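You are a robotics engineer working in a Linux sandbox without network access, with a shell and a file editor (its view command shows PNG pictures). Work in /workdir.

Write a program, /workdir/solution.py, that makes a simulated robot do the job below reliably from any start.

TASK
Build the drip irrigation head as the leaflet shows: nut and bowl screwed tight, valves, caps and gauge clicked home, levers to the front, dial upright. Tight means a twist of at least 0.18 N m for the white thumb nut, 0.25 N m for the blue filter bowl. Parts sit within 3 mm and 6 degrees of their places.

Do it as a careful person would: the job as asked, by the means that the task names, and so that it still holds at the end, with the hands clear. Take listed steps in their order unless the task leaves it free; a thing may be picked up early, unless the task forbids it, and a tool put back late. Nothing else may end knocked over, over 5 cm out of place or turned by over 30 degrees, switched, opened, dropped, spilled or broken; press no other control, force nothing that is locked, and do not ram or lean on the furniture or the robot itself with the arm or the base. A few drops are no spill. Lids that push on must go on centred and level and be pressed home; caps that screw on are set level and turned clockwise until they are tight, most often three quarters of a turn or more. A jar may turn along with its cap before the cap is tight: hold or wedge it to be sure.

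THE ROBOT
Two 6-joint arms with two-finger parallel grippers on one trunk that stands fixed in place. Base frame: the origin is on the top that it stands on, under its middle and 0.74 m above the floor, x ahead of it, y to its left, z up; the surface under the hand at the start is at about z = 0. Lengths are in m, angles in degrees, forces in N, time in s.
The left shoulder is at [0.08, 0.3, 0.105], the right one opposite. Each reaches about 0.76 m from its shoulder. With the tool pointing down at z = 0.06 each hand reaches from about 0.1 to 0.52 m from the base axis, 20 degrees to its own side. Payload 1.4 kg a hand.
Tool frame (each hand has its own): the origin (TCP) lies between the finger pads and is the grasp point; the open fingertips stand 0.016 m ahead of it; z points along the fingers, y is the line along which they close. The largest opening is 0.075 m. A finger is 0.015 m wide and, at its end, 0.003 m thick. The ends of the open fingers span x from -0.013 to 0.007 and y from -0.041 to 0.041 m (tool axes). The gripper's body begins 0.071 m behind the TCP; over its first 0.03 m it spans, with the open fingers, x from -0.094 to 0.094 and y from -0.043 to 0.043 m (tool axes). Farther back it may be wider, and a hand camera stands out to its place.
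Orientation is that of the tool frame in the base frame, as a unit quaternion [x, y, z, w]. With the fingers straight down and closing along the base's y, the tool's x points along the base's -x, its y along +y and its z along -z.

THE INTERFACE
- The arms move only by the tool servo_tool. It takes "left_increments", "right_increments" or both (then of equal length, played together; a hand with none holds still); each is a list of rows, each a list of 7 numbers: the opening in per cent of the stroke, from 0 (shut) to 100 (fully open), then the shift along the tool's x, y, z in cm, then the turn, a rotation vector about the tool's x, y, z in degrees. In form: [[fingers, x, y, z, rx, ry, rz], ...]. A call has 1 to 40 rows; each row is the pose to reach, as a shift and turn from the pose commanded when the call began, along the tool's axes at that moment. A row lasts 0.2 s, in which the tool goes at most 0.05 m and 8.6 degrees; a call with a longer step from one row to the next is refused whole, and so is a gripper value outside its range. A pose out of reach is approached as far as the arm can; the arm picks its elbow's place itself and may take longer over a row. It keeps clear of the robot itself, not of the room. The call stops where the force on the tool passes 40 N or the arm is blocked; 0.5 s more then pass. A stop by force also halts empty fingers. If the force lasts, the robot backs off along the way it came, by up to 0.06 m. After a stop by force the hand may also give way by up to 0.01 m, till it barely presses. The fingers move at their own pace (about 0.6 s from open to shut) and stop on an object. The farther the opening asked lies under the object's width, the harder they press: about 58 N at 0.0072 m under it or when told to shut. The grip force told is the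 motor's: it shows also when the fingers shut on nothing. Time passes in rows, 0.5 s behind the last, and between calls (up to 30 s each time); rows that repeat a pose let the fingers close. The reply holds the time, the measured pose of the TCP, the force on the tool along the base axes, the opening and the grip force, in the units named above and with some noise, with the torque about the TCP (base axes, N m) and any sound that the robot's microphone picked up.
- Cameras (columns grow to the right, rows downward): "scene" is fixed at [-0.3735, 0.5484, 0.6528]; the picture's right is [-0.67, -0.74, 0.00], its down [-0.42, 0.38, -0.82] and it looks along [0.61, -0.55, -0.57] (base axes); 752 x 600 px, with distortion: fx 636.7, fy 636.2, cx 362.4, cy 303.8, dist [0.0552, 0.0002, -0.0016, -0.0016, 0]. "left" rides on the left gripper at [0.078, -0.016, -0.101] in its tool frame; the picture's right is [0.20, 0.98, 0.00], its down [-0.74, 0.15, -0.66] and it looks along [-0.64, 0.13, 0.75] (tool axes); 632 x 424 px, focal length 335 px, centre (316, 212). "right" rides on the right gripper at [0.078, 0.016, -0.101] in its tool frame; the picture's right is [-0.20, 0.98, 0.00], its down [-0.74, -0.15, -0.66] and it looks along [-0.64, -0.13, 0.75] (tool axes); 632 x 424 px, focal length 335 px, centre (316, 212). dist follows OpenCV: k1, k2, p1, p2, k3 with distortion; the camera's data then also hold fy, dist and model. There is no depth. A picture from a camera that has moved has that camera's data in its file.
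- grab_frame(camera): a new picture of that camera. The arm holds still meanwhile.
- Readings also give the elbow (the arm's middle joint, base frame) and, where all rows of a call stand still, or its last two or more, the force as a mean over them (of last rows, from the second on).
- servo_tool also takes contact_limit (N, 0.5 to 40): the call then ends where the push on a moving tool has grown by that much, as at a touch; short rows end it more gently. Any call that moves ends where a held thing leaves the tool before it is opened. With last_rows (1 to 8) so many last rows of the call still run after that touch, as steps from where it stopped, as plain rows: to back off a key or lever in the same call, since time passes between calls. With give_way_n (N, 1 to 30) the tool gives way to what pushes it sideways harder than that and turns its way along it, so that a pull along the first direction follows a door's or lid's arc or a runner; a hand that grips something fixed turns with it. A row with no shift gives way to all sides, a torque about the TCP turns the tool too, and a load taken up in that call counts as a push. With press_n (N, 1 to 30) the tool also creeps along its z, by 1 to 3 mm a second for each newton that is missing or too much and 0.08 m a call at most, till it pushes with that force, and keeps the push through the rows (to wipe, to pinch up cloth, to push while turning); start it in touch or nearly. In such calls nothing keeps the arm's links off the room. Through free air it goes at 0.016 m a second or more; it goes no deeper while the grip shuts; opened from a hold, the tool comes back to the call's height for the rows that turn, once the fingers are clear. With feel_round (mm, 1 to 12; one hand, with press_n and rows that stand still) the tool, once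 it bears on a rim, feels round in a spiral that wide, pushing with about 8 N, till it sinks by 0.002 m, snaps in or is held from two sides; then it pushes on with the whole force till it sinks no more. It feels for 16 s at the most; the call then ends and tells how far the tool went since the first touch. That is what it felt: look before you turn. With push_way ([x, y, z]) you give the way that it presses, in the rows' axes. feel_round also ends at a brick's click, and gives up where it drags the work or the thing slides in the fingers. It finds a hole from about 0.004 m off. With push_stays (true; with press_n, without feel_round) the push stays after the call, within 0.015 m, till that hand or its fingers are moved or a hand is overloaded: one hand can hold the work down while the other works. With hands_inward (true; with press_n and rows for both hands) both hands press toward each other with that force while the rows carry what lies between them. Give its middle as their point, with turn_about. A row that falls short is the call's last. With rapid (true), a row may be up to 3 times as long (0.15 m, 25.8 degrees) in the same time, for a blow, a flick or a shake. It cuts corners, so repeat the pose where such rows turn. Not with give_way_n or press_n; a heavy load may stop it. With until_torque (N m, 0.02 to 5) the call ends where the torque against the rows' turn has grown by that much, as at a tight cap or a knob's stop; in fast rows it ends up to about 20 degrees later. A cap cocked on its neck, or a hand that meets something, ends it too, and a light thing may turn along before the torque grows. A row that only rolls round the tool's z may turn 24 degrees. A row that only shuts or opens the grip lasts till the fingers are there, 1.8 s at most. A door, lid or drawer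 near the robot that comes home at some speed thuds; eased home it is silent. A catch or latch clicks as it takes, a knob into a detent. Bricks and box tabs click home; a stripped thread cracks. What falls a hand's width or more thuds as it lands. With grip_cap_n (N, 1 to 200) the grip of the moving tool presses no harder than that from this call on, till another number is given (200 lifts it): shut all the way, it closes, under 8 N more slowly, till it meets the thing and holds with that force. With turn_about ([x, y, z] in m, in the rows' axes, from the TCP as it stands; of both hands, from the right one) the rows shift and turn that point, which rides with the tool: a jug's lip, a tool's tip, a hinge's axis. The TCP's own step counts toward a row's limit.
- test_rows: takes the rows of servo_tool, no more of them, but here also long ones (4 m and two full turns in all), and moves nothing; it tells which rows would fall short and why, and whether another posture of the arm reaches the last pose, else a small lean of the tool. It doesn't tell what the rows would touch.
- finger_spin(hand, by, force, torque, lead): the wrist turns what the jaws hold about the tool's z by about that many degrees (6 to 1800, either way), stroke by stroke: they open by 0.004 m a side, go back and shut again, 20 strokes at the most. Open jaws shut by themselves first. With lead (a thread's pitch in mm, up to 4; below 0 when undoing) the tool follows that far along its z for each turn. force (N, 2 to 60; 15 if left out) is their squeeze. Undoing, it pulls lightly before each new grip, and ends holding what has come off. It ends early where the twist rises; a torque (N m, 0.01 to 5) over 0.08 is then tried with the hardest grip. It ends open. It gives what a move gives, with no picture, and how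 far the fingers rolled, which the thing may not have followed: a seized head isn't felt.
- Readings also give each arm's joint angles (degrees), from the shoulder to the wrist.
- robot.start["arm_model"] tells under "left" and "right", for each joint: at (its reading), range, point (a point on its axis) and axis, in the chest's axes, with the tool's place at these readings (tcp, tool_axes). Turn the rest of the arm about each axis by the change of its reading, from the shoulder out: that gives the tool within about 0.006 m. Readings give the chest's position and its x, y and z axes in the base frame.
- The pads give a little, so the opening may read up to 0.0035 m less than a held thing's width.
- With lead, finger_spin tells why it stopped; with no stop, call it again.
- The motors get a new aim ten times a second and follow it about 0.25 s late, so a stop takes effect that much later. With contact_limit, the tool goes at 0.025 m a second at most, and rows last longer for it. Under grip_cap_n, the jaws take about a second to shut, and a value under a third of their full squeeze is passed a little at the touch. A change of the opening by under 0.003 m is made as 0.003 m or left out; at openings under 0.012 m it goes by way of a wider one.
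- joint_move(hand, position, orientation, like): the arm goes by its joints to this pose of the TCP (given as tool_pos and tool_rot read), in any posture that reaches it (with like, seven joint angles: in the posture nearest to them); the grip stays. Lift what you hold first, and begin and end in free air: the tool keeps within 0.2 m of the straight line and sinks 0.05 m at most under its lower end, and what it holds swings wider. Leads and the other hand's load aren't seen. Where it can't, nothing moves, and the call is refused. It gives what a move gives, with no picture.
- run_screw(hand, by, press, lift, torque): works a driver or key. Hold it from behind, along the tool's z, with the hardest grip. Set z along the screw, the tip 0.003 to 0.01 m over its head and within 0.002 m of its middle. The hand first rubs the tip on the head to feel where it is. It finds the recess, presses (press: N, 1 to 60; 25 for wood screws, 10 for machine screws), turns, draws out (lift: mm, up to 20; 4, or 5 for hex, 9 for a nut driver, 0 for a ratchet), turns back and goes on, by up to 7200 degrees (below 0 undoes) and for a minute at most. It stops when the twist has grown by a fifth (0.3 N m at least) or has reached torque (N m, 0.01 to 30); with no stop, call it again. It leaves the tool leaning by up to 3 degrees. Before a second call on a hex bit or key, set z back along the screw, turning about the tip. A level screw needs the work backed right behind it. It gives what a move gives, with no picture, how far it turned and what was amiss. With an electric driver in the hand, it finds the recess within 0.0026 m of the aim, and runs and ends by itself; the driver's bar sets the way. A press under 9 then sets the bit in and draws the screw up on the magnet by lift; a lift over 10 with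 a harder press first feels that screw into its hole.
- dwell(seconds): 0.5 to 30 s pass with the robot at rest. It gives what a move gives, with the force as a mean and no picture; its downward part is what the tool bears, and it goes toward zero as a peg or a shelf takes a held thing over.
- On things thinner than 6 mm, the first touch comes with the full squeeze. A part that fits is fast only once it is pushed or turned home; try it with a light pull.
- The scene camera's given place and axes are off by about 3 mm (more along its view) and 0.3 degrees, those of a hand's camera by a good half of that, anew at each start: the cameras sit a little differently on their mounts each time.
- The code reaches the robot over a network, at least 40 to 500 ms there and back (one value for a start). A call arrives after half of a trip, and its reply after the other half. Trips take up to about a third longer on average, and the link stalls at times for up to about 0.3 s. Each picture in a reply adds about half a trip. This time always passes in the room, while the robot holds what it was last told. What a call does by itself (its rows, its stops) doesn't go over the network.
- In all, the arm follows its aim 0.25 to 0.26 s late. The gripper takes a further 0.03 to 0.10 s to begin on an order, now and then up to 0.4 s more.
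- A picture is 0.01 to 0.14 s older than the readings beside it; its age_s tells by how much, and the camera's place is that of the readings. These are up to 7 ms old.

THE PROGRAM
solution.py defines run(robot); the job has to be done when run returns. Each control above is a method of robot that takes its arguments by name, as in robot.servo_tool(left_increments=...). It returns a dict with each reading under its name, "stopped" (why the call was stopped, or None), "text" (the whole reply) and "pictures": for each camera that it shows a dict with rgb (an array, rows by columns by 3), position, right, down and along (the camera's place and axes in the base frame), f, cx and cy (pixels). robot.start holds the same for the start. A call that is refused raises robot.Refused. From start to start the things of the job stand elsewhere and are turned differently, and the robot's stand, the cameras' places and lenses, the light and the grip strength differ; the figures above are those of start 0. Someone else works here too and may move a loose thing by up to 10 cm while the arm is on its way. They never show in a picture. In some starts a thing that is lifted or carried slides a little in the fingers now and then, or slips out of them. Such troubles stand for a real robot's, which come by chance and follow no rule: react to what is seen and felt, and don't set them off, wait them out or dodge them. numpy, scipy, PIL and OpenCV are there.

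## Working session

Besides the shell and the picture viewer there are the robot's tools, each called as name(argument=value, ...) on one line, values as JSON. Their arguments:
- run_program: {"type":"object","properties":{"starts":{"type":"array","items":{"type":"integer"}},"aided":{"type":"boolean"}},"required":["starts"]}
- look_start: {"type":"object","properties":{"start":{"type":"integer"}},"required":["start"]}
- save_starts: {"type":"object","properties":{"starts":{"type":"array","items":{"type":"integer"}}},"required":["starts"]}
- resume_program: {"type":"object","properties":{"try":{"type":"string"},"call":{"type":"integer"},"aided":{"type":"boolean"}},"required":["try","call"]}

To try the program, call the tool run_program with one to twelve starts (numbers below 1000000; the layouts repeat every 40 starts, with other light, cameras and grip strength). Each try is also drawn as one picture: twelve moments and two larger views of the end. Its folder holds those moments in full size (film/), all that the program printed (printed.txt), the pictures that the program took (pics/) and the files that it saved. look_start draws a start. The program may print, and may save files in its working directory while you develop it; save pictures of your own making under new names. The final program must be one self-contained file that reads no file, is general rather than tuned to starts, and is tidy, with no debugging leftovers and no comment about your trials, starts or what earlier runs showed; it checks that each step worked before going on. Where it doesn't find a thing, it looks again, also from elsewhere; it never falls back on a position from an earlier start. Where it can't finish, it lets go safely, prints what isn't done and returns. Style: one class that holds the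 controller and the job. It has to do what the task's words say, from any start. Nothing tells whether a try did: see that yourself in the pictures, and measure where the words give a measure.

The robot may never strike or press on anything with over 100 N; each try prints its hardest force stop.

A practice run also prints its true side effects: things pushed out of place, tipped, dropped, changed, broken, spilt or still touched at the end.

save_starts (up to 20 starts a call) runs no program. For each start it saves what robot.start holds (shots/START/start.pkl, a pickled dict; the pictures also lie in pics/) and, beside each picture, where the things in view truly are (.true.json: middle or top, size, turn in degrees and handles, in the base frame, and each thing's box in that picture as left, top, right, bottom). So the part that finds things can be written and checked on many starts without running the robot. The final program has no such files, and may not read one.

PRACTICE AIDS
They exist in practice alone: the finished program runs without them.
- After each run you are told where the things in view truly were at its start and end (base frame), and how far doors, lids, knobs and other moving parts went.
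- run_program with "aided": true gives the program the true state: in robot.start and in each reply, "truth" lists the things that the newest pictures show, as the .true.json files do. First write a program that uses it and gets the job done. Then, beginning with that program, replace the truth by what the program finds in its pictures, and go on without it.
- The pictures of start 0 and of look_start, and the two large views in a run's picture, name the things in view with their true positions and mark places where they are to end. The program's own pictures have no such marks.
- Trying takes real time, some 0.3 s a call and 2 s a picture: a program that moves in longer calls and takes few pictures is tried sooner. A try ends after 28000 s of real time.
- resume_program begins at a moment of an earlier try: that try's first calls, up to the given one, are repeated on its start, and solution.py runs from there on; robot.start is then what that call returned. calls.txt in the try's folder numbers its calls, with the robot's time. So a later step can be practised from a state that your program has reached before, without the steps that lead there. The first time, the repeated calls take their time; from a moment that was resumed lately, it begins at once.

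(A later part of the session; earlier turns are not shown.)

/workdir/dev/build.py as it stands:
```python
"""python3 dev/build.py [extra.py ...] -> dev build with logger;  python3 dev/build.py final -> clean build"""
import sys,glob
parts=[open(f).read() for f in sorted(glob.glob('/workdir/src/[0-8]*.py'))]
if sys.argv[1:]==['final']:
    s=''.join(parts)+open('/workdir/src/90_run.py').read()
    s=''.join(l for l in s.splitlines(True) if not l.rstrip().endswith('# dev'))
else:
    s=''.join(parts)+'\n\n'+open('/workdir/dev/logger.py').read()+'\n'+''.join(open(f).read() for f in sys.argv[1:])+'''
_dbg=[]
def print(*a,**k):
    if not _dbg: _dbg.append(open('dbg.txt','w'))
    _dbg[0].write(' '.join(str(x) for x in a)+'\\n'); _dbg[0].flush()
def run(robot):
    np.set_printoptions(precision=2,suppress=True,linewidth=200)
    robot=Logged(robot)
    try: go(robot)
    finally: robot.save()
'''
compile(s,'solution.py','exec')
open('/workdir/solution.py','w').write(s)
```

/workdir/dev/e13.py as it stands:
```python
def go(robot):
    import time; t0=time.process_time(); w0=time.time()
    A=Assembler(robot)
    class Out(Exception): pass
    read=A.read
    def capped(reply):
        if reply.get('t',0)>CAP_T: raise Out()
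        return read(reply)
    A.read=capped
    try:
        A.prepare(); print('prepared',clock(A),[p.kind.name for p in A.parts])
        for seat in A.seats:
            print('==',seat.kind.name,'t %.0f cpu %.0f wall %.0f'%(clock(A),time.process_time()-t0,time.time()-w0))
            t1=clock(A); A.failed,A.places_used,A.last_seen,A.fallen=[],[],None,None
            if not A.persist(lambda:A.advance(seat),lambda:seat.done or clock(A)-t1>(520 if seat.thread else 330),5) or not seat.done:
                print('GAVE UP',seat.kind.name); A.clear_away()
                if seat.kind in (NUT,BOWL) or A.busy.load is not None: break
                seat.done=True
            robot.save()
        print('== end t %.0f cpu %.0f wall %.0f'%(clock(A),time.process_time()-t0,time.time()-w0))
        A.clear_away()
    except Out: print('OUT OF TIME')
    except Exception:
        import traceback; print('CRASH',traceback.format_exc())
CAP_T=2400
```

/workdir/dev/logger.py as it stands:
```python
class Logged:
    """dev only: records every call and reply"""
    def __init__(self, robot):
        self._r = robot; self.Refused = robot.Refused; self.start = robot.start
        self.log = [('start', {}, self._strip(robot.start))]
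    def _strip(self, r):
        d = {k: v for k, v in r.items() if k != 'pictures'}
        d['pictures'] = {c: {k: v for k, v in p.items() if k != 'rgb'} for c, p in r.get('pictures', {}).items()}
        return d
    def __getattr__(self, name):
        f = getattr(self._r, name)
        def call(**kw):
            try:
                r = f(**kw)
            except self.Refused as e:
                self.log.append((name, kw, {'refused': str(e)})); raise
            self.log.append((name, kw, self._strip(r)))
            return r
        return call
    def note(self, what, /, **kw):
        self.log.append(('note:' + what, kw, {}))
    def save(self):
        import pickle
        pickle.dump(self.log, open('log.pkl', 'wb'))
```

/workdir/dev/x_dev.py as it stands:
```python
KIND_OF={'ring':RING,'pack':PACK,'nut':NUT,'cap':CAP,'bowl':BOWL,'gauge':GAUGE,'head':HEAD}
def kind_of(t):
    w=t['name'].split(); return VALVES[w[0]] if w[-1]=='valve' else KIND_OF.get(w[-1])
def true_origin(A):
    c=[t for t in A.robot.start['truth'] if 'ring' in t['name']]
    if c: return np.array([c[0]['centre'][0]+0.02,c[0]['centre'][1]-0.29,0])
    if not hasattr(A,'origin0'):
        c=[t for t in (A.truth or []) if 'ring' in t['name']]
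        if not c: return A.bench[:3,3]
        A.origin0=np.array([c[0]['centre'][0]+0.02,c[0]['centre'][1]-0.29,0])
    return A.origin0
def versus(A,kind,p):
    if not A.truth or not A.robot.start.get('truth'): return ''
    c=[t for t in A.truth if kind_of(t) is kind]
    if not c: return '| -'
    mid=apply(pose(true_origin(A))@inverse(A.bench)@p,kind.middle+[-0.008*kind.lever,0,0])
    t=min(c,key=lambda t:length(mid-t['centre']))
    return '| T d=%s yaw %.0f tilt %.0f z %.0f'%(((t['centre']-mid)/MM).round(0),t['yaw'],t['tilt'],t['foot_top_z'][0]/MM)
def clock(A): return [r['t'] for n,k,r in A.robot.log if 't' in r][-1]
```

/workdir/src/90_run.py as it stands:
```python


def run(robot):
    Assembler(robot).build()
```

View /workdir/runs/040_start327/film.png

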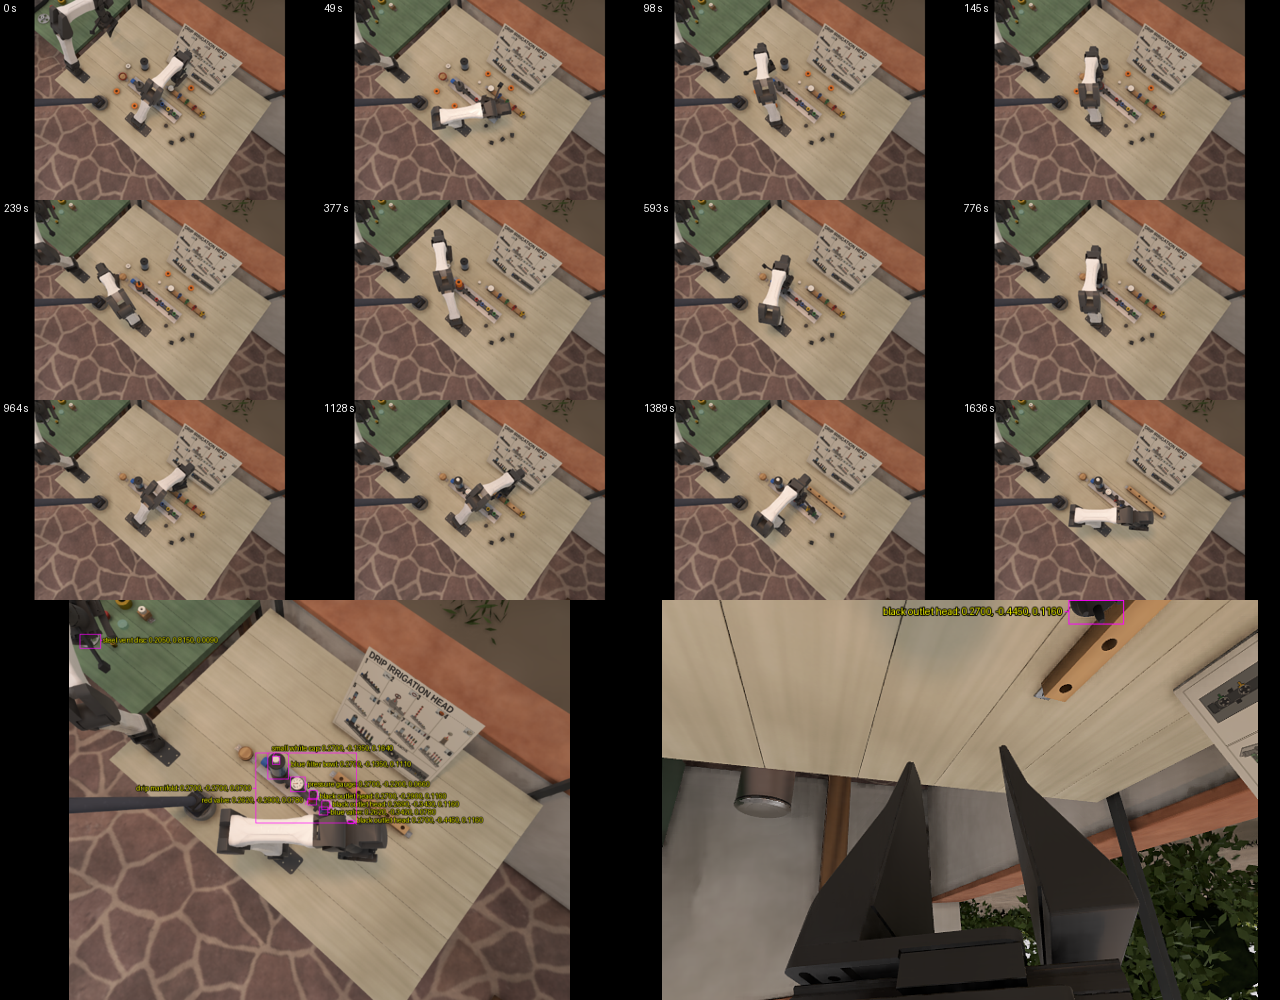

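run_program(starts=[321,324,325,326,328,329,331,332,333,334,336,337])

```text
start 321: the program ran to its end; ended at 1470 s after 634 calls; force stops 0; side effects: none; picture: runs/041_start321/film.png
truly, at the start (base frame, m): red sealing ring middle [0.25, 0.32, 0.015], turned -90.0 degrees; orange filter pack middle [0.385, 0.188, 0.007], turned -25.0 degrees; orange filter pack middle [0.502, 0.094, 0.007], turned -14.0 degrees; orange filter pack middle [0.095, 0.136, 0.007], turned -50.0 degrees; orange filter pack middle [0.366, 0.356, 0.007], turned 76.0 degrees; white thumb nut middle [0.253, 0.481, 0.008], turned 150.0 degrees; blue filter bowl middle [0.489, 0.284, 0.029], turned 168.0 degrees; pressure gauge middle [0.4, -0.015, 0.03], turned -90.0 degrees; red valve middle [0.392, -0.225, 0.042], turned -90.0 degrees; black outlet head middle [0.192, -0.127, 0.016], turned -78.0 degrees; blue valve middle [0.392, -0.095, 0.042], turned -90.0 degrees; black outlet head middle [0.265, -0.359, 0.013], turned -90.0 degrees; yellow valve middle [0.392, -0.29, 0.042], turned -90.0 degrees; black outlet head middle [0.241, -0.245, 0.016], turned -96.0 degrees; green valve middle [0.392, -0.16, 0.042], turned -90.0 degrees; black outlet head middle [0.192, -0.267, 0.013], turned -178.0 degrees
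truly, at the end (base frame, m): red sealing ring middle [0.27, 0.165, 0.053], turned -97.0 degrees; blue filter bowl middle [0.27, 0.165, 0.111], turned 101.0 degrees; small white cap middle [0.27, 0.165, 0.164], turned -114.0 degrees; pressure gauge middle [0.27, 0.08, 0.066], turned -90.0 degrees; red valve middle [0.262, 0.01, 0.078], turned -89.0 degrees; black outlet head middle [0.27, -0.042, 0.116], turned -92.0 degrees; blue valve middle [0.262, -0.042, 0.078], turned -89.0 degrees; black outlet head middle [0.27, -0.094, 0.116], turned -88.0 degrees; yellow valve middle [0.262, -0.094, 0.078], turned -89.0 degrees; black outlet head middle [0.27, 0.01, 0.116], turned 178.0 degrees; green valve middle [0.262, -0.147, 0.078], turned -90.0 degrees; black outlet head middle [0.269, -0.147, 0.116], turned -90.0 degrees
The head is built.

start 324: the program ran to its end; ended at 1584 s after 677 calls; force stops 0; side effects: none; picture: runs/041_start324/film.png
truly, at the start (base frame, m): red sealing ring middle [0.25, 0.22, 0.015], turned -90.0 degrees; orange filter pack middle [0.127, 0.158, 0.007], turned -79.0 degrees; orange filter pack middle [0.165, 0.0, 0.007], turned 5.0 degrees; orange filter pack middle [0.48, -0.088, 0.007], turned 102.0 degrees; orange filter pack middle [0.081, 0.006, 0.007], turned 175.0 degrees; white thumb nut middle [0.329, 0.253, 0.008], turned -165.0 degrees; blue filter bowl middle [0.51, 0.308, 0.029], turned 145.0 degrees; small white cap middle [0.373, 0.052, 0.009], turned -96.0 degrees; pressure gauge middle [0.398, -0.037, 0.024], turned -1.0 degrees; red valve middle [0.392, -0.325, 0.042], turned -90.0 degrees; black outlet head middle [0.154, -0.358, 0.016], turned -115.0 degrees; blue valve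 middle [0.392, -0.195, 0.042], turned -90.0 degrees; black outlet head middle [0.253, -0.457, 0.016], turned -69.0 degrees; yellow valve middle [0.392, -0.39, 0.042], turned -90.0 degrees; black outlet head middle [0.301, -0.335, 0.016], turned -72.0 degrees; green valve middle [0.392, -0.26, 0.042], turned -90.0 degrees
truly, at the end (base frame, m): red sealing ring middle [0.27, 0.066, 0.053], turned -160.0 degrees; blue filter bowl middle [0.27, 0.065, 0.111], turned 70.0 degrees; small white cap middle [0.27, 0.065, 0.164], turned -97.0 degrees; pressure gauge middle [0.27, -0.02, 0.066], turned -90.0 degrees; red valve middle [0.262, -0.09, 0.078], turned -89.0 degrees; black outlet head middle [0.269, -0.246, 0.116], turned -88.0 degrees; blue valve middle [0.262, -0.142, 0.078], turned -89.0 degrees; black outlet head middle [0.269, -0.09, 0.116], turned -88.0 degrees; yellow valve middle [0.262, -0.194, 0.078], turned -88.0 degrees; black outlet head middle [0.269, -0.194, 0.116], turned -91.0 degrees; green valve middle [0.262, -0.246, 0.078], turned -89.0 degrees; black outlet head middle [0.27, -0.142, 0.116], turned 1.0 degrees
Trouble: the fingers did not close on the pack (gap 37 mm).
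The head is built.

start 325: the program ran to its end; ended at 1518 s after 690 calls; force stops 0; side effects: none; picture: runs/041_start325/film.png
truly, at the start (base frame, m): red sealing ring middle [0.25, 0.27, 0.015], turned -90.0 degrees; orange filter pack middle [0.611, 0.083, 0.007], turned -34.0 degrees; orange filter pack middle [0.117, 0.055, 0.007], turned 167.0 degrees; orange filter pack middle [0.392, 0.099, 0.007], turned 151.0 degrees; orange filter pack middle [0.472, 0.388, 0.007], turned 21.0 degrees; white thumb nut middle [0.248, 0.448, 0.008], turned 145.0 degrees; blue filter bowl middle [0.407, 0.269, 0.029], turned 95.0 degrees; pressure gauge middle [0.4, -0.065, 0.03], turned -90.0 degrees; red valve middle [0.392, -0.275, 0.042], turned -90.0 degrees; blue valve middle [0.392, -0.145, 0.042], turned -90.0 degrees; black outlet head middle [0.245, -0.288, 0.013], turned -23.0 degrees; yellow valve middle [0.392, -0.34, 0.042], turned -90.0 degrees; black outlet head middle [0.299, -0.306, 0.016], turned -90.0 degrees; green valve middle [0.392, -0.21, 0.042], turned -90.0 degrees; black outlet head middle [0.342, -0.399, 0.013], turned -107.0 degrees; leaflet middle [0.635, -0.223, 0.133], turned -97.0 degrees
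truly, at the end (base frame, m): blue filter bowl middle [0.27, 0.115, 0.111], turned 158.0 degrees; small white cap middle [0.27, 0.115, 0.164], turned -19.0 degrees; pressure gauge middle [0.27, 0.03, 0.066], turned -90.0 degrees; red valve middle [0.262, -0.04, 0.078], turned -90.0 degrees; black outlet head middle [0.27, -0.196, 0.116], turned -88.0 degrees; blue valve middle [0.262, -0.092, 0.078], turned -90.0 degrees; black outlet head middle [0.27, -0.092, 0.117], turned -3.0 degrees; yellow valve middle [0.262, -0.144, 0.078], turned -89.0 degrees; black outlet head middle [0.27, -0.04, 0.116], turned -90.0 degrees; green valve middle [0.262, -0.196, 0.078], turned -89.0 degrees; black outlet head middle [0.27, -0.144, 0.116], turned -92.0 degrees
Trouble: the pack is not where it was seen.
The head is built.

start 326: the program ran to its end; ended at 1530 s after 664 calls; force stops 1, the hardest at 40 N; side effects: none; picture: runs/041_start326/film.png
truly, at the start (base frame, m): red sealing ring middle [0.25, 0.12, 0.015], turned -90.0 degrees; orange filter pack middle [0.377, 0.014, 0.007], turned -69.0 degrees; orange filter pack middle [0.154, 0.129, 0.007], turned 3.0 degrees; orange filter pack middle [0.338, 0.163, 0.007], turned -157.0 degrees; white thumb nut middle [0.348, 0.265, 0.008], turned -77.0 degrees; blue filter bowl middle [0.466, 0.156, 0.029], turned 139.0 degrees; small white cap middle [0.365, -0.125, 0.009], turned -93.0 degrees; pressure gauge middle [0.4, -0.215, 0.03], turned -90.0 degrees; red valve middle [0.392, -0.425, 0.042], turned -90.0 degrees; black outlet head middle [0.174, -0.309, 0.016], turned -84.0 degrees; blue valve middle [0.392, -0.295, 0.042], turned -90.0 degrees; black outlet head middle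 [0.117, -0.461, 0.013], turned -176.0 degrees; yellow valve middle [0.392, -0.49, 0.042], turned -90.0 degrees; black outlet head middle [0.295, -0.428, 0.016], turned -62.0 degrees; green valve middle [0.392, -0.36, 0.042], turned -90.0 degrees; black outlet head middle [0.216, -0.467, 0.013], turned 74.0 degrees
truly, at the end (base frame, m): red sealing ring middle [0.27, -0.036, 0.053], turned -156.0 degrees; blue filter bowl middle [0.27, -0.035, 0.111], turned 58.0 degrees; small white cap middle [0.27, -0.035, 0.164], turned -93.0 degrees; pressure gauge middle [0.27, -0.12, 0.066], turned -90.0 degrees; red valve middle [0.262, -0.19, 0.078], turned -90.0 degrees; black outlet head middle [0.27, -0.242, 0.116], turned -92.0 degrees; blue valve middle [0.262, -0.242, 0.078], turned -90.0 degrees; black outlet head middle [0.27, -0.346, 0.117], turned 178.0 degrees; yellow valve middle [0.262, -0.294, 0.078], turned -89.0 degrees; black outlet head middle [0.27, -0.19, 0.116], turned -88.0 degrees; green valve middle [0.262, -0.346, 0.078], turned -89.0 degrees; black outlet head middle [0.27, -0.294, 0.116], turned 178.0 degrees; drip manifold middle [0.27, -0.17, 0.07], turned -90.0 degrees
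The head is built.

start 328: the program ran to its end; ended at 1442 s after 641 calls; force stops 0; side effects: none; picture: runs/041_start328/film.png
truly, at the start (base frame, m): red sealing ring middle [0.25, 0.22, 0.015], turned -90.0 degrees; orange filter pack middle [0.466, -0.183, 0.007], turned 168.0 degrees; orange filter pack middle [0.497, 0.245, 0.007], turned 120.0 degrees; orange filter pack middle [0.577, 0.145, 0.007], turned -53.0 degrees; orange filter pack middle [0.165, 0.12, 0.007], turned -152.0 degrees; white thumb nut middle [0.354, 0.262, 0.008], turned -68.0 degrees; blue filter bowl middle [0.389, 0.159, 0.056], turned -86.0 degrees; small white cap middle [0.357, -0.021, 0.009], turned 80.0 degrees; pressure gauge middle [0.4, -0.115, 0.03], turned -90.0 degrees; red valve middle [0.392, -0.325, 0.042], turned -90.0 degrees; black outlet head middle [0.27, -0.331, 0.016], turned -53.0 degrees; blue valve middle [0.392, -0.195, 0.042], turned -90.0 degrees; black outlet head middle [0.167, -0.43, 0.016], turned -59.0 degrees; yellow valve middle [0.392, -0.39, 0.042], turned -90.0 degrees; black outlet head middle [0.324, -0.331, 0.013], turned 12.0 degrees; green valve middle [0.392, -0.26, 0.042], turned -90.0 degrees
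truly, at the end (base frame, m): blue filter bowl middle [0.27, 0.065, 0.111], turned -92.0 degrees; small white cap middle [0.27, 0.065, 0.164], turned 109.0 degrees; pressure gauge middle [0.27, -0.02, 0.066], turned -90.0 degrees; red valve middle [0.262, -0.09, 0.078], turned -89.0 degrees; black outlet head middle [0.27, -0.09, 0.116], turned -1.0 degrees; blue valve middle [0.262, -0.142, 0.078], turned -90.0 degrees; black outlet head middle [0.27, -0.142, 0.116], turned -87.0 degrees; yellow valve middle [0.262, -0.194, 0.078], turned -89.0 degrees; black outlet head middle [0.27, -0.246, 0.116], turned -2.0 degrees; green valve middle [0.262, -0.246, 0.078], turned -89.0 degrees; black outlet head middle [0.27, -0.194, 0.116], turned -91.0 degrees
Trouble: the pack is not where it was seen.
The head is built.

start 329: the program ran to its end; ended at 1262 s after 609 calls; force stops 1, the hardest at 40 N; side effects: none; picture: runs/041_start329/film.png
truly, at the start (base frame, m): red sealing ring middle [0.25, 0.12, 0.015], turned -90.0 degrees; orange filter pack middle [0.354, 0.228, 0.007], turned -15.0 degrees; orange filter pack middle [0.183, -0.096, 0.007], turned 2.0 degrees; orange filter pack middle [0.261, 0.277, 0.007], turned -44.0 degrees; orange filter pack middle [0.51, 0.162, 0.007], turned -63.0 degrees; white thumb nut middle [0.352, 0.129, 0.008], turned 157.0 degrees; blue filter bowl middle [0.459, 0.024, 0.056], turned -71.0 degrees; small white cap middle [0.364, -0.014, 0.009], turned 111.0 degrees; pressure gauge middle [0.4, -0.215, 0.03], turned -90.0 degrees; red valve middle [0.392, -0.425, 0.042], turned -90.0 degrees; black outlet head middle [0.126, -0.442, 0.013], turned 31.0 degrees; blue valve middle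 [0.392, -0.295, 0.042], turned -90.0 degrees; black outlet head middle [0.205, -0.469, 0.016], turned -66.0 degrees; yellow valve middle [0.392, -0.49, 0.042], turned -90.0 degrees; black outlet head middle [0.188, -0.361, 0.016], turned -83.0 degrees; green valve middle [0.392, -0.36, 0.042], turned -90.0 degrees
truly, at the end (base frame, m): red sealing ring middle [0.27, -0.034, 0.053], turned -135.0 degrees; orange filter pack middle [0.269, -0.034, 0.093], turned -15.0 degrees; orange filter pack middle [0.269, -0.035, 0.107], turned -14.0 degrees; orange filter pack middle [0.27, -0.034, 0.079], turned -45.0 degrees; orange filter pack middle [0.269, -0.035, 0.121], turned -77.0 degrees; white thumb nut middle [0.27, -0.035, 0.135], turned 129.0 degrees; blue filter bowl middle [0.27, -0.035, 0.111], turned -76.0 degrees; small white cap middle [0.27, -0.035, 0.164], turned 158.0 degrees; pressure gauge middle [0.27, -0.12, 0.066], turned -91.0 degrees; red valve middle [0.262, -0.19, 0.078], turned -88.0 degrees; black outlet head middle [0.27, -0.346, 0.116], turned 179.0 degrees; blue valve middle [0.262, -0.242, 0.078], turned -89.0 degrees; black outlet head middle [0.27, -0.19, 0.116], turned -89.0 degrees; yellow valve middle [0.262, -0.294, 0.078], turned -89.0 degrees; black outlet head middle [0.27, -0.242, 0.116], turned 0.0 degrees; green valve middle [0.262, -0.346, 0.078], turned -89.0 degrees
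The head is built.

start 331: the program ran to its end; ended at 1618 s after 722 calls; force stops 1, the hardest at 40 N; side effects: none; picture: runs/041_start331/film.png
truly, at the start (base frame, m): red sealing ring middle [0.25, 0.27, 0.015], turned -90.0 degrees; orange filter pack middle [0.479, 0.066, 0.007], turned -84.0 degrees; orange filter pack middle [0.581, 0.201, 0.007], turned -155.0 degrees; orange filter pack middle [0.388, 0.281, 0.007], turned -166.0 degrees; orange filter pack middle [0.433, 0.399, 0.007], turned 167.0 degrees; white thumb nut middle [0.397, 0.198, 0.008], turned 161.0 degrees; blue filter bowl middle [0.47, 0.23, 0.056], turned -102.0 degrees; pressure gauge middle [0.4, -0.065, 0.03], turned -90.0 degrees; red valve middle [0.392, -0.275, 0.042], turned -90.0 degrees; black outlet head middle [0.162, -0.234, 0.016], turned -75.0 degrees; blue valve middle [0.392, -0.145, 0.042], turned -90.0 degrees; black outlet head middle [0.176, -0.385, 0.013], turned 115.0 degrees; yellow valve middle [0.392, -0.34, 0.042], turned -90.0 degrees; black outlet head middle [0.186, -0.286, 0.016], turned -75.0 degrees; green valve middle [0.392, -0.21, 0.042], turned -90.0 degrees; black outlet head middle [0.304, -0.288, 0.013], turned -170.0 degrees
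truly, at the end (base frame, m): blue filter bowl middle [0.27, 0.115, 0.111], turned -107.0 degrees; small white cap middle [0.27, 0.115, 0.164], turned 123.0 degrees; pressure gauge middle [0.27, 0.03, 0.066], turned -90.0 degrees; red valve middle [0.262, -0.04, 0.078], turned -89.0 degrees; black outlet head middle [0.27, -0.092, 0.116], turned -89.0 degrees; blue valve middle [0.262, -0.092, 0.078], turned -90.0 degrees; black outlet head middle [0.269, -0.144, 0.116], turned 179.0 degrees; yellow valve middle [0.262, -0.144, 0.078], turned -89.0 degrees; black outlet head middle [0.27, -0.04, 0.116], turned 3.0 degrees; green valve middle [0.262, -0.196, 0.078], turned -89.0 degrees; black outlet head middle [0.269, -0.196, 0.116], turned -177.0 degrees
Trouble: the pack is not where it was seen.
Trouble: the pack is not where it was seen.
Trouble: the pack does not show clearly.
Trouble: the pack does not show clearly.
Trouble: the pack is not where it was seen.
The head is built.

start 332: the program ran to its end; ended at 1442 s after 639 calls; force stops 0; side effects: none; picture: runs/041_start332/film.png
truly, at the start (base frame, m): red sealing ring middle [0.25, 0.42, 0.015], turned -90.0 degrees; orange filter pack middle [0.178, 0.114, 0.007], turned -100.0 degrees; orange filter pack middle [0.47, 0.217, 0.007], turned 150.0 degrees; orange filter pack middle [0.165, 0.245, 0.007], turned 21.0 degrees; orange filter pack middle [0.168, 0.371, 0.007], turned 110.0 degrees; white thumb nut middle [0.283, 0.515, 0.008], turned 35.0 degrees; blue filter bowl middle [0.366, 0.445, 0.056], turned -51.0 degrees; small white cap middle [0.368, 0.211, 0.009], turned 106.0 degrees; pressure gauge middle [0.4, 0.085, 0.03], turned -90.0 degrees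; red valve middle [0.392, -0.125, 0.042], turned -90.0 degrees; black outlet head middle [0.156, -0.137, 0.013], turned -46.0 degrees; blue valve middle [0.392, 0.005, 0.042], turned -90.0 degrees; black outlet head middle [0.166, -0.216, 0.016], turned -103.0 degrees; yellow valve middle [0.392, -0.19, 0.042], turned -90.0 degrees; black outlet head middle [0.25, -0.18, 0.016], turned -114.0 degrees; green valve middle [0.392, -0.06, 0.042], turned -90.0 degrees
truly, at the end (base frame, m): red sealing ring middle [0.27, 0.266, 0.053], turned -91.0 degrees; blue filter bowl middle [0.27, 0.265, 0.111], turned -57.0 degrees; small white cap middle [0.27, 0.265, 0.164], turned 166.0 degrees; pressure gauge middle [0.27, 0.18, 0.066], turned -90.0 degrees; red valve middle [0.262, 0.11, 0.078], turned -90.0 degrees; black outlet head middle [0.27, -0.046, 0.116], turned 91.0 degrees; blue valve middle [0.262, 0.058, 0.078], turned -90.0 degrees; black outlet head middle [0.27, 0.058, 0.116], turned 180.0 degrees; yellow valve middle [0.262, 0.006, 0.078], turned -90.0 degrees; black outlet head middle [0.27, 0.006, 0.116], turned 177.0 degrees; green valve middle [0.262, -0.046, 0.078], turned -90.0 degrees; black outlet head middle [0.27, 0.11, 0.116], turned -90.0 degrees; drip manifold middle [0.27, 0.13, 0.07], turned -90.0 degrees
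Trouble: the head is not where it was seen.
The head is built.

start 333: the program ran to its end; ended at 1426 s after 577 calls; force stops 1, the hardest at 40 N; side effects: none; picture: runs/041_start333/film.png
truly, at the start (base frame, m): orange filter pack middle [0.435, 0.453, 0.007], turned 19.0 degrees; orange filter pack middle [0.055, 0.438, 0.007], turned 135.0 degrees; orange filter pack middle [0.493, 0.305, 0.007], turned -81.0 degrees; white thumb nut middle [0.282, 0.474, 0.008], turned -85.0 degrees; blue filter bowl middle [0.347, 0.366, 0.056], turned -105.0 degrees; small white cap middle [0.323, 0.218, 0.009], turned 136.0 degrees; pressure gauge middle [0.35, 0.135, 0.03], turned -90.0 degrees; red valve middle [0.342, -0.075, 0.042], turned -90.0 degrees; black outlet head middle [0.142, -0.082, 0.016], turned -82.0 degrees; blue valve middle [0.342, 0.055, 0.042], turned -90.0 degrees; black outlet head middle [0.064, -0.063, 0.016], turned -126.0 degrees; yellow valve middle [0.342, -0.14, 0.042], turned -90.0 degrees; black outlet head middle [0.128, 0.008, 0.016], turned -80.0 degrees; green valve middle [0.342, -0.01, 0.042], turned -90.0 degrees; black outlet head middle [0.168, -0.16, 0.016], turned -55.0 degrees; drip manifold middle [0.22, 0.18, 0.07], turned -90.0 degrees
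truly, at the end (base frame, m): red sealing ring middle [0.22, 0.315, 0.053], turned -64.0 degrees; blue filter bowl middle [0.22, 0.315, 0.111], turned -79.0 degrees; small white cap middle [0.22, 0.315, 0.164], turned 135.0 degrees; pressure gauge middle [0.22, 0.23, 0.066], turned -90.0 degrees; red valve middle [0.212, 0.16, 0.078], turned -91.0 degrees; black outlet head middle [0.22, 0.108, 0.116], turned -91.0 degrees; blue valve middle [0.212, 0.108, 0.078], turned -91.0 degrees; black outlet head middle [0.22, 0.056, 0.116], turned -88.0 degrees; yellow valve middle [0.212, 0.056, 0.078], turned -89.0 degrees; black outlet head middle [0.22, 0.16, 0.116], turned -89.0 degrees; green valve middle [0.212, 0.004, 0.078], turned -89.0 degrees; black outlet head middle [0.22, 0.004, 0.116], turned 88.0 degrees; drip manifold middle [0.22, 0.18, 0.07], turned -90.0 degrees
Trouble: the pack is not where it was seen.
The head is built.

start 334: the program ran to its end; ended at 1498 s after 635 calls; force stops 0; side effects: none; picture: runs/041_start334/film.png
truly, at the start (base frame, m): red sealing ring middle [0.25, 0.02, 0.015], turned -90.0 degrees; orange filter pack middle [0.548, 0.045, 0.007], turned -171.0 degrees; orange filter pack middle [0.518, 0.121, 0.007], turned -38.0 degrees; orange filter pack middle [0.412, -0.12, 0.007], turned 8.0 degrees; orange filter pack middle [0.47, -0.307, 0.007], turned -108.0 degrees; white thumb nut middle [0.402, 0.099, 0.008], turned 59.0 degrees; blue filter bowl middle [0.41, 0.003, 0.056], turned -106.0 degrees; small white cap middle [0.356, -0.177, 0.009], turned -90.0 degrees; pressure gauge middle [0.4, -0.315, 0.03], turned -90.0 degrees; red valve middle [0.392, -0.525, 0.042], turned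 -90.0 degrees; black outlet head middle [0.134, -0.509, 0.016], turned -70.0 degrees; blue valve middle [0.392, -0.395, 0.042], turned -90.0 degrees; black outlet head middle [0.14, -0.592, 0.013], turned -132.0 degrees; yellow valve middle [0.392, -0.59, 0.042], turned -90.0 degrees; black outlet head middle [0.342, -0.553, 0.016], turned -95.0 degrees; green valve middle [0.392, -0.46, 0.042], turned -90.0 degrees
truly, at the end (base frame, m): red sealing ring middle [0.27, -0.134, 0.053], turned -110.0 degrees; orange filter pack middle [0.27, -0.134, 0.107], turned -49.0 degrees; orange filter pack middle [0.27, -0.135, 0.079], turned 8.0 degrees; orange filter pack middle [0.27, -0.134, 0.093], turned -109.0 degrees; blue filter bowl middle [0.27, -0.135, 0.111], turned -111.0 degrees; small white cap middle [0.27, -0.135, 0.164], turned -1.0 degrees; pressure gauge middle [0.27, -0.22, 0.066], turned -90.0 degrees; red valve middle [0.262, -0.29, 0.078], turned -90.0 degrees; black outlet head middle [0.27, -0.29, 0.116], turned -89.0 degrees; blue valve middle [0.262, -0.342, 0.078], turned -90.0 degrees; black outlet head middle [0.27, -0.446, 0.116], turned 88.0 degrees; yellow valve middle [0.262, -0.394, 0.078], turned -89.0 degrees; black outlet head middle [0.27, -0.342, 0.116], turned -89.0 degrees; green valve middle [0.262, -0.446, 0.078], turned -90.0 degrees; black outlet head middle [0.269, -0.394, 0.116], turned -93.0 degrees; drip manifold middle [0.27, -0.27, 0.07], turned -90.0 degrees
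The head is built.

start 336: the program ran to its end; ended at 1502 s after 650 calls; force stops 0; side effects: none; picture: runs/041_start336/film.png
truly, at the start (base frame, m): red sealing ring middle [0.25, 0.52, 0.015], turned -90.0 degrees; orange filter pack middle [0.126, 0.142, 0.007], turned -65.0 degrees; orange filter pack middle [0.222, 0.7, 0.007], turned 64.0 degrees; orange filter pack middle [0.432, 0.501, 0.007], turned 30.0 degrees; orange filter pack middle [0.399, 0.672, 0.007], turned -116.0 degrees; white thumb nut middle [0.309, 0.607, 0.008], turned -58.0 degrees; blue filter bowl middle [0.346, 0.511, 0.056], turned -113.0 degrees; small white cap middle [0.387, 0.295, 0.009], turned 62.0 degrees; pressure gauge middle [0.4, 0.185, 0.03], turned -90.0 degrees; red valve middle [0.392, -0.025, 0.042], turned -90.0 degrees; black outlet head middle [0.119, -0.053, 0.013], turned 159.0 degrees; blue valve middle [0.392, 0.105, 0.042], turned -90.0 degrees; black outlet head middle [0.238, -0.097, 0.013], turned 173.0 degrees; yellow valve middle [0.392, -0.09, 0.042], turned -90.0 degrees; black outlet head middle [0.296, -0.042, 0.013], turned 40.0 degrees; green valve middle [0.392, 0.04, 0.042], turned -90.0 degrees
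truly, at the end (base frame, m): red sealing ring middle [0.271, 0.366, 0.053], turned -68.0 degrees; blue filter bowl middle [0.27, 0.365, 0.111], turned -118.0 degrees; small white cap middle [0.27, 0.365, 0.164], turned 48.0 degrees; pressure gauge middle [0.27, 0.28, 0.066], turned -90.0 degrees; red valve middle [0.262, 0.21, 0.078], turned -92.0 degrees; black outlet head middle [0.27, 0.055, 0.116], turned 93.0 degrees; blue valve middle [0.262, 0.158, 0.078], turned -91.0 degrees; black outlet head middle [0.27, 0.107, 0.116], turned -92.0 degrees; yellow valve middle [0.262, 0.106, 0.078], turned -90.0 degrees; black outlet head middle [0.27, 0.159, 0.116], turned 92.0 degrees; green valve middle [0.262, 0.055, 0.078], turned -91.0 degrees; black outlet head middle [0.27, 0.21, 0.116], turned -88.0 degrees; drip manifold middle [0.27, 0.23, 0.07], turned -90.0 degrees
The head is built.

start 337: the program ran to its end; ended at 1931 s after 914 calls; force stops 0; side effects: none; picture: runs/041_start337/film.png
truly, at the start (base frame, m): red sealing ring middle [0.25, 0.32, 0.015], turned -90.0 degrees; orange filter pack middle [0.121, 0.212, 0.007], turned 105.0 degrees; orange filter pack middle [0.337, 0.469, 0.007], turned 73.0 degrees; orange filter pack middle [0.177, 0.032, 0.007], turned 71.0 degrees; orange filter pack middle [0.226, 0.461, 0.007], turned 119.0 degrees; white thumb nut middle [0.382, 0.353, 0.008], turned 56.0 degrees; blue filter bowl middle [0.465, 0.207, 0.029], turned -60.0 degrees; small white cap middle [0.428, 0.099, 0.009], turned -115.0 degrees; pressure gauge middle [0.454, 0.037, 0.022], turned 158.0 degrees; red valve middle [0.392, -0.225, 0.042], turned -90.0 degrees; black outlet head middle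 [0.252, -0.22, 0.016], turned -90.0 degrees; blue valve middle [0.392, -0.095, 0.042], turned -90.0 degrees; black outlet head middle [0.295, -0.369, 0.013], turned -117.0 degrees; yellow valve middle [0.392, -0.29, 0.042], turned -90.0 degrees; black outlet head middle [0.229, -0.281, 0.016], turned -111.0 degrees; green valve middle [0.392, -0.16, 0.042], turned -90.0 degrees
truly, at the end (base frame, m): red sealing ring middle [0.269, 0.164, 0.053], turned -90.0 degrees; blue filter bowl middle [0.27, 0.165, 0.111], turned 123.0 degrees; small white cap middle [0.27, 0.165, 0.164], turned -99.0 degrees; pressure gauge middle [0.27, 0.08, 0.066], turned -90.0 degrees; red valve middle [0.262, 0.01, 0.078], turned -90.0 degrees; black outlet head middle [0.27, -0.094, 0.116], turned -93.0 degrees; blue valve middle [0.262, -0.042, 0.078], turned -90.0 degrees; black outlet head middle [0.27, -0.146, 0.116], turned -92.0 degrees; yellow valve middle [0.262, -0.094, 0.078], turned -90.0 degrees; black outlet head middle [0.27, 0.01, 0.116], turned -178.0 degrees; green valve middle [0.262, -0.146, 0.078], turned -89.0 degrees; black outlet head middle [0.27, -0.042, 0.116], turned -90.0 degrees
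Trouble: the pack slipped out of the fingers.
Trouble: the gauge does not go in.
Trouble: the gauge does not go in.
The head is built.
```

```bash
cd /workdir; python3 dev/build.py dev/x_dev.py dev/e13.py && sed -i 's/^CAP_T=2400/CAP_T=1500/' solution.py && tail -3 solution.py
```

```text
    robot=Logged(robot)
    try: go(robot)
    finally: robot.save()
```

run_program(starts=[331,335,337,298], aided=true)

```text
start 331: the program ran to its end; ended at 1507 s after 662 calls; force stops 0; side effects: drip outlet3 is still touched; picture: runs/042_start331/film.png
truly, at the start (base frame, m): red sealing ring middle [0.25, 0.27, 0.015], turned -90.0 degrees; orange filter pack middle [0.479, 0.066, 0.007], turned -84.0 degrees; orange filter pack middle [0.581, 0.201, 0.007], turned -155.0 degrees; orange filter pack middle [0.388, 0.281, 0.007], turned -166.0 degrees; orange filter pack middle [0.433, 0.399, 0.007], turned 167.0 degrees; white thumb nut middle [0.397, 0.198, 0.008], turned 161.0 degrees; blue filter bowl middle [0.47, 0.23, 0.056], turned -102.0 degrees; pressure gauge middle [0.4, -0.065, 0.03], turned -90.0 degrees; red valve middle [0.392, -0.275, 0.042], turned -90.0 degrees; black outlet head middle [0.162, -0.234, 0.016], turned -75.0 degrees; blue valve middle [0.392, -0.145, 0.042], turned -90.0 degrees; black outlet head middle [0.176, -0.385, 0.013], turned 115.0 degrees; yellow valve middle [0.392, -0.34, 0.042], turned -90.0 degrees; black outlet head middle [0.186, -0.286, 0.016], turned -75.0 degrees; green valve middle [0.392, -0.21, 0.042], turned -90.0 degrees; black outlet head middle [0.304, -0.288, 0.013], turned -170.0 degrees
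truly, at the end (base frame, m): red sealing ring middle [0.27, 0.115, 0.053], turned -73.0 degrees; blue filter bowl middle [0.27, 0.115, 0.111], turned -108.0 degrees; small white cap middle [0.27, 0.115, 0.164], turned 123.0 degrees; pressure gauge middle [0.27, 0.03, 0.066], turned -91.0 degrees; red valve middle [0.262, -0.04, 0.078], turned -91.0 degrees; black outlet head middle [0.27, -0.092, 0.116], turned -89.0 degrees; blue valve middle [0.262, -0.092, 0.078], turned -89.0 degrees; black outlet head middle [0.27, -0.145, 0.116], turned 178.0 degrees; yellow valve middle [0.262, -0.144, 0.078], turned -90.0 degrees; black outlet head middle [0.27, -0.041, 0.116], turned -3.0 degrees; green valve middle [0.262, -0.196, 0.078], turned -89.0 degrees; black outlet head middle [0.401, -0.24, 0.057], turned -131.0 degrees; leaflet middle [0.656, -0.12, 0.133], turned -96.0 degrees; drip manifold middle [0.27, -0.02, 0.07], turned -90.0 degrees

start 335: the program ran to its end; ended at 1410 s after 662 calls; force stops 0; side effects: none; picture: runs/042_start335/film.png
truly, at the start (base frame, m): red sealing ring middle [0.25, 0.52, 0.015], turned -90.0 degrees; orange filter pack middle [0.489, 0.688, 0.007], turned -79.0 degrees; orange filter pack middle [0.162, 0.281, 0.007], turned 175.0 degrees; orange filter pack middle [0.388, 0.349, 0.007], turned -31.0 degrees; blue filter bowl middle [0.416, 0.541, 0.029], turned -175.0 degrees; small white cap middle [0.345, 0.284, 0.009], turned -96.0 degrees; pressure gauge middle [0.441, 0.216, 0.017], turned 113.0 degrees; red valve middle [0.392, -0.025, 0.042], turned -90.0 degrees; black outlet head middle [0.134, -0.017, 0.013], turned 25.0 degrees; blue valve middle [0.392, 0.105, 0.042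], turned -90.0 degrees; black outlet head middle [0.179, -0.108, 0.016], turned -83.0 degrees; yellow valve middle [0.392, -0.09, 0.042], turned -90.0 degrees; black outlet head middle [0.198, -0.028, 0.016], turned -95.0 degrees; green valve middle [0.392, 0.04, 0.042], turned -90.0 degrees; black outlet head middle [0.289, -0.13, 0.013], turned -123.0 degrees; drip manifold middle [0.27, 0.23, 0.07], turned -90.0 degrees
truly, at the end (base frame, m): red sealing ring middle [0.27, 0.365, 0.053], turned -168.0 degrees; blue filter bowl middle [0.27, 0.365, 0.111], turned -117.0 degrees; small white cap middle [0.27, 0.365, 0.164], turned 9.0 degrees; pressure gauge middle [0.27, 0.28, 0.066], turned -89.0 degrees; red valve middle [0.262, 0.21, 0.078], turned -90.0 degrees; black outlet head middle [0.271, 0.055, 0.116], turned 89.0 degrees; blue valve middle [0.262, 0.158, 0.078], turned -91.0 degrees; black outlet head middle [0.27, 0.158, 0.116], turned -86.0 degrees; yellow valve middle [0.262, 0.106, 0.078], turned -91.0 degrees; black outlet head middle [0.27, 0.21, 0.116], turned -86.0 degrees; green valve middle [0.263, 0.055, 0.078], turned -91.0 degrees; black outlet head middle [0.27, 0.106, 0.116], turned 1.0 degrees; drip manifold middle [0.27, 0.23, 0.07], turned -90.0 degrees

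start 337: the program ran to its end; ended at 1501 s after 649 calls; force stops 0; side effects: drip outlet2 is still touched; picture: runs/042_start337/film.png
truly, at the start (base frame, m): red sealing ring middle [0.25, 0.32, 0.015], turned -90.0 degrees; orange filter pack middle [0.121, 0.212, 0.007], turned 105.0 degrees; orange filter pack middle [0.337, 0.469, 0.007], turned 73.0 degrees; orange filter pack middle [0.177, 0.032, 0.007], turned 71.0 degrees; orange filter pack middle [0.226, 0.461, 0.007], turned 119.0 degrees; white thumb nut middle [0.382, 0.353, 0.008], turned 56.0 degrees; blue filter bowl middle [0.465, 0.207, 0.029], turned -60.0 degrees; small white cap middle [0.428, 0.099, 0.009], turned -115.0 degrees; pressure gauge middle [0.454, 0.037, 0.022], turned 158.0 degrees; red valve middle [0.392, -0.225, 0.042], turned -90.0 degrees; black outlet head middle [0.252, -0.22, 0.016], turned -90.0 degrees; blue valve middle [0.392, -0.095, 0.042], turned -90.0 degrees; black outlet head middle [0.295, -0.369, 0.013], turned -117.0 degrees; yellow valve middle [0.392, -0.29, 0.042], turned -90.0 degrees; black outlet head middle [0.229, -0.281, 0.016], turned -111.0 degrees; green valve middle [0.392, -0.16, 0.042], turned -90.0 degrees
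truly, at the end (base frame, m): blue filter bowl middle [0.27, 0.165, 0.111], turned 120.0 degrees; small white cap middle [0.27, 0.165, 0.164], turned -99.0 degrees; pressure gauge middle [0.27, 0.08, 0.066], turned -90.0 degrees; red valve middle [0.262, 0.01, 0.078], turned -89.0 degrees; black outlet head middle [0.252, -0.22, 0.016], turned -90.0 degrees; blue valve middle [0.262, -0.042, 0.078], turned -89.0 degrees; black outlet head middle [0.295, -0.369, 0.013], turned -117.0 degrees; yellow valve middle [0.262, -0.094, 0.078], turned -89.0 degrees; black outlet head middle [0.27, 0.01, 0.116], turned 178.0 degrees; green valve middle [0.262, -0.146, 0.078], turned -90.0 degrees; black outlet head middle [0.186, -0.192, 0.016], turned -95.0 degrees; drip manifold middle [0.27, 0.03, 0.07], turned -90.0 degrees; leaflet middle [0.612, -0.112, 0.133], turned -79.0 degrees

start 298: the program ran to its end; ended at 1501 s after 721 calls; force stops 2, the hardest at 42 N; side effects: drip outlet3 is still touched; picture: runs/042_start298/film.png
truly, at the start (base frame, m): red sealing ring middle [0.25, 0.52, 0.015], turned -90.0 degrees; orange filter pack middle [0.458, 0.072, 0.007], turned 174.0 degrees; orange filter pack middle [0.652, 0.432, 0.007], turned -41.0 degrees; orange filter pack middle [0.061, 0.466, 0.007], turned -57.0 degrees; orange filter pack middle [0.525, 0.431, 0.007], turned -109.0 degrees; white thumb nut middle [0.355, 0.51, 0.008], turned 61.0 degrees; blue filter bowl middle [0.443, 0.415, 0.029], turned -99.0 degrees; small white cap middle [0.357, 0.292, 0.009], turned 178.0 degrees; pressure gauge middle [0.425, 0.244, 0.017], turned 153.0 degrees; red valve middle [0.392, -0.025, 0.042], turned -90.0 degrees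; black outlet head middle [0.126, -0.06, 0.016], turned -61.0 degrees; blue valve middle [0.392, 0.105, 0.042], turned -90.0 degrees; black outlet head middle [0.237, -0.072, 0.013], turned -71.0 degrees; yellow valve middle [0.392, -0.09, 0.042], turned -90.0 degrees; black outlet head middle [0.325, -0.027, 0.013], turned -176.0 degrees; green valve middle [0.392, 0.04, 0.042], turned -90.0 degrees
truly, at the end (base frame, m): red sealing ring middle [0.271, 0.365, 0.053], turned -178.0 degrees; blue filter bowl middle [0.27, 0.365, 0.111], turned 160.0 degrees; small white cap middle [0.27, 0.365, 0.164], turned -78.0 degrees; pressure gauge middle [0.27, 0.28, 0.066], turned -90.0 degrees; red valve middle [0.262, 0.21, 0.078], turned -90.0 degrees; black outlet head middle [0.27, 0.21, 0.116], turned -89.0 degrees; blue valve middle [0.262, 0.158, 0.078], turned -90.0 degrees; black outlet head middle [0.237, -0.072, 0.013], turned -71.0 degrees; yellow valve middle [0.262, 0.106, 0.078], turned -90.0 degrees; black outlet head middle [0.325, -0.027, 0.013], turned -176.0 degrees; green valve middle [0.262, 0.054, 0.078], turned -91.0 degrees; black outlet head middle [0.27, 0.16, 0.139], turned -88.0 degrees; drip manifold middle [0.27, 0.23, 0.07], turned -90.0 degrees; leaflet middle [0.621, 0.139, 0.133], turned -92.0 degrees
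```

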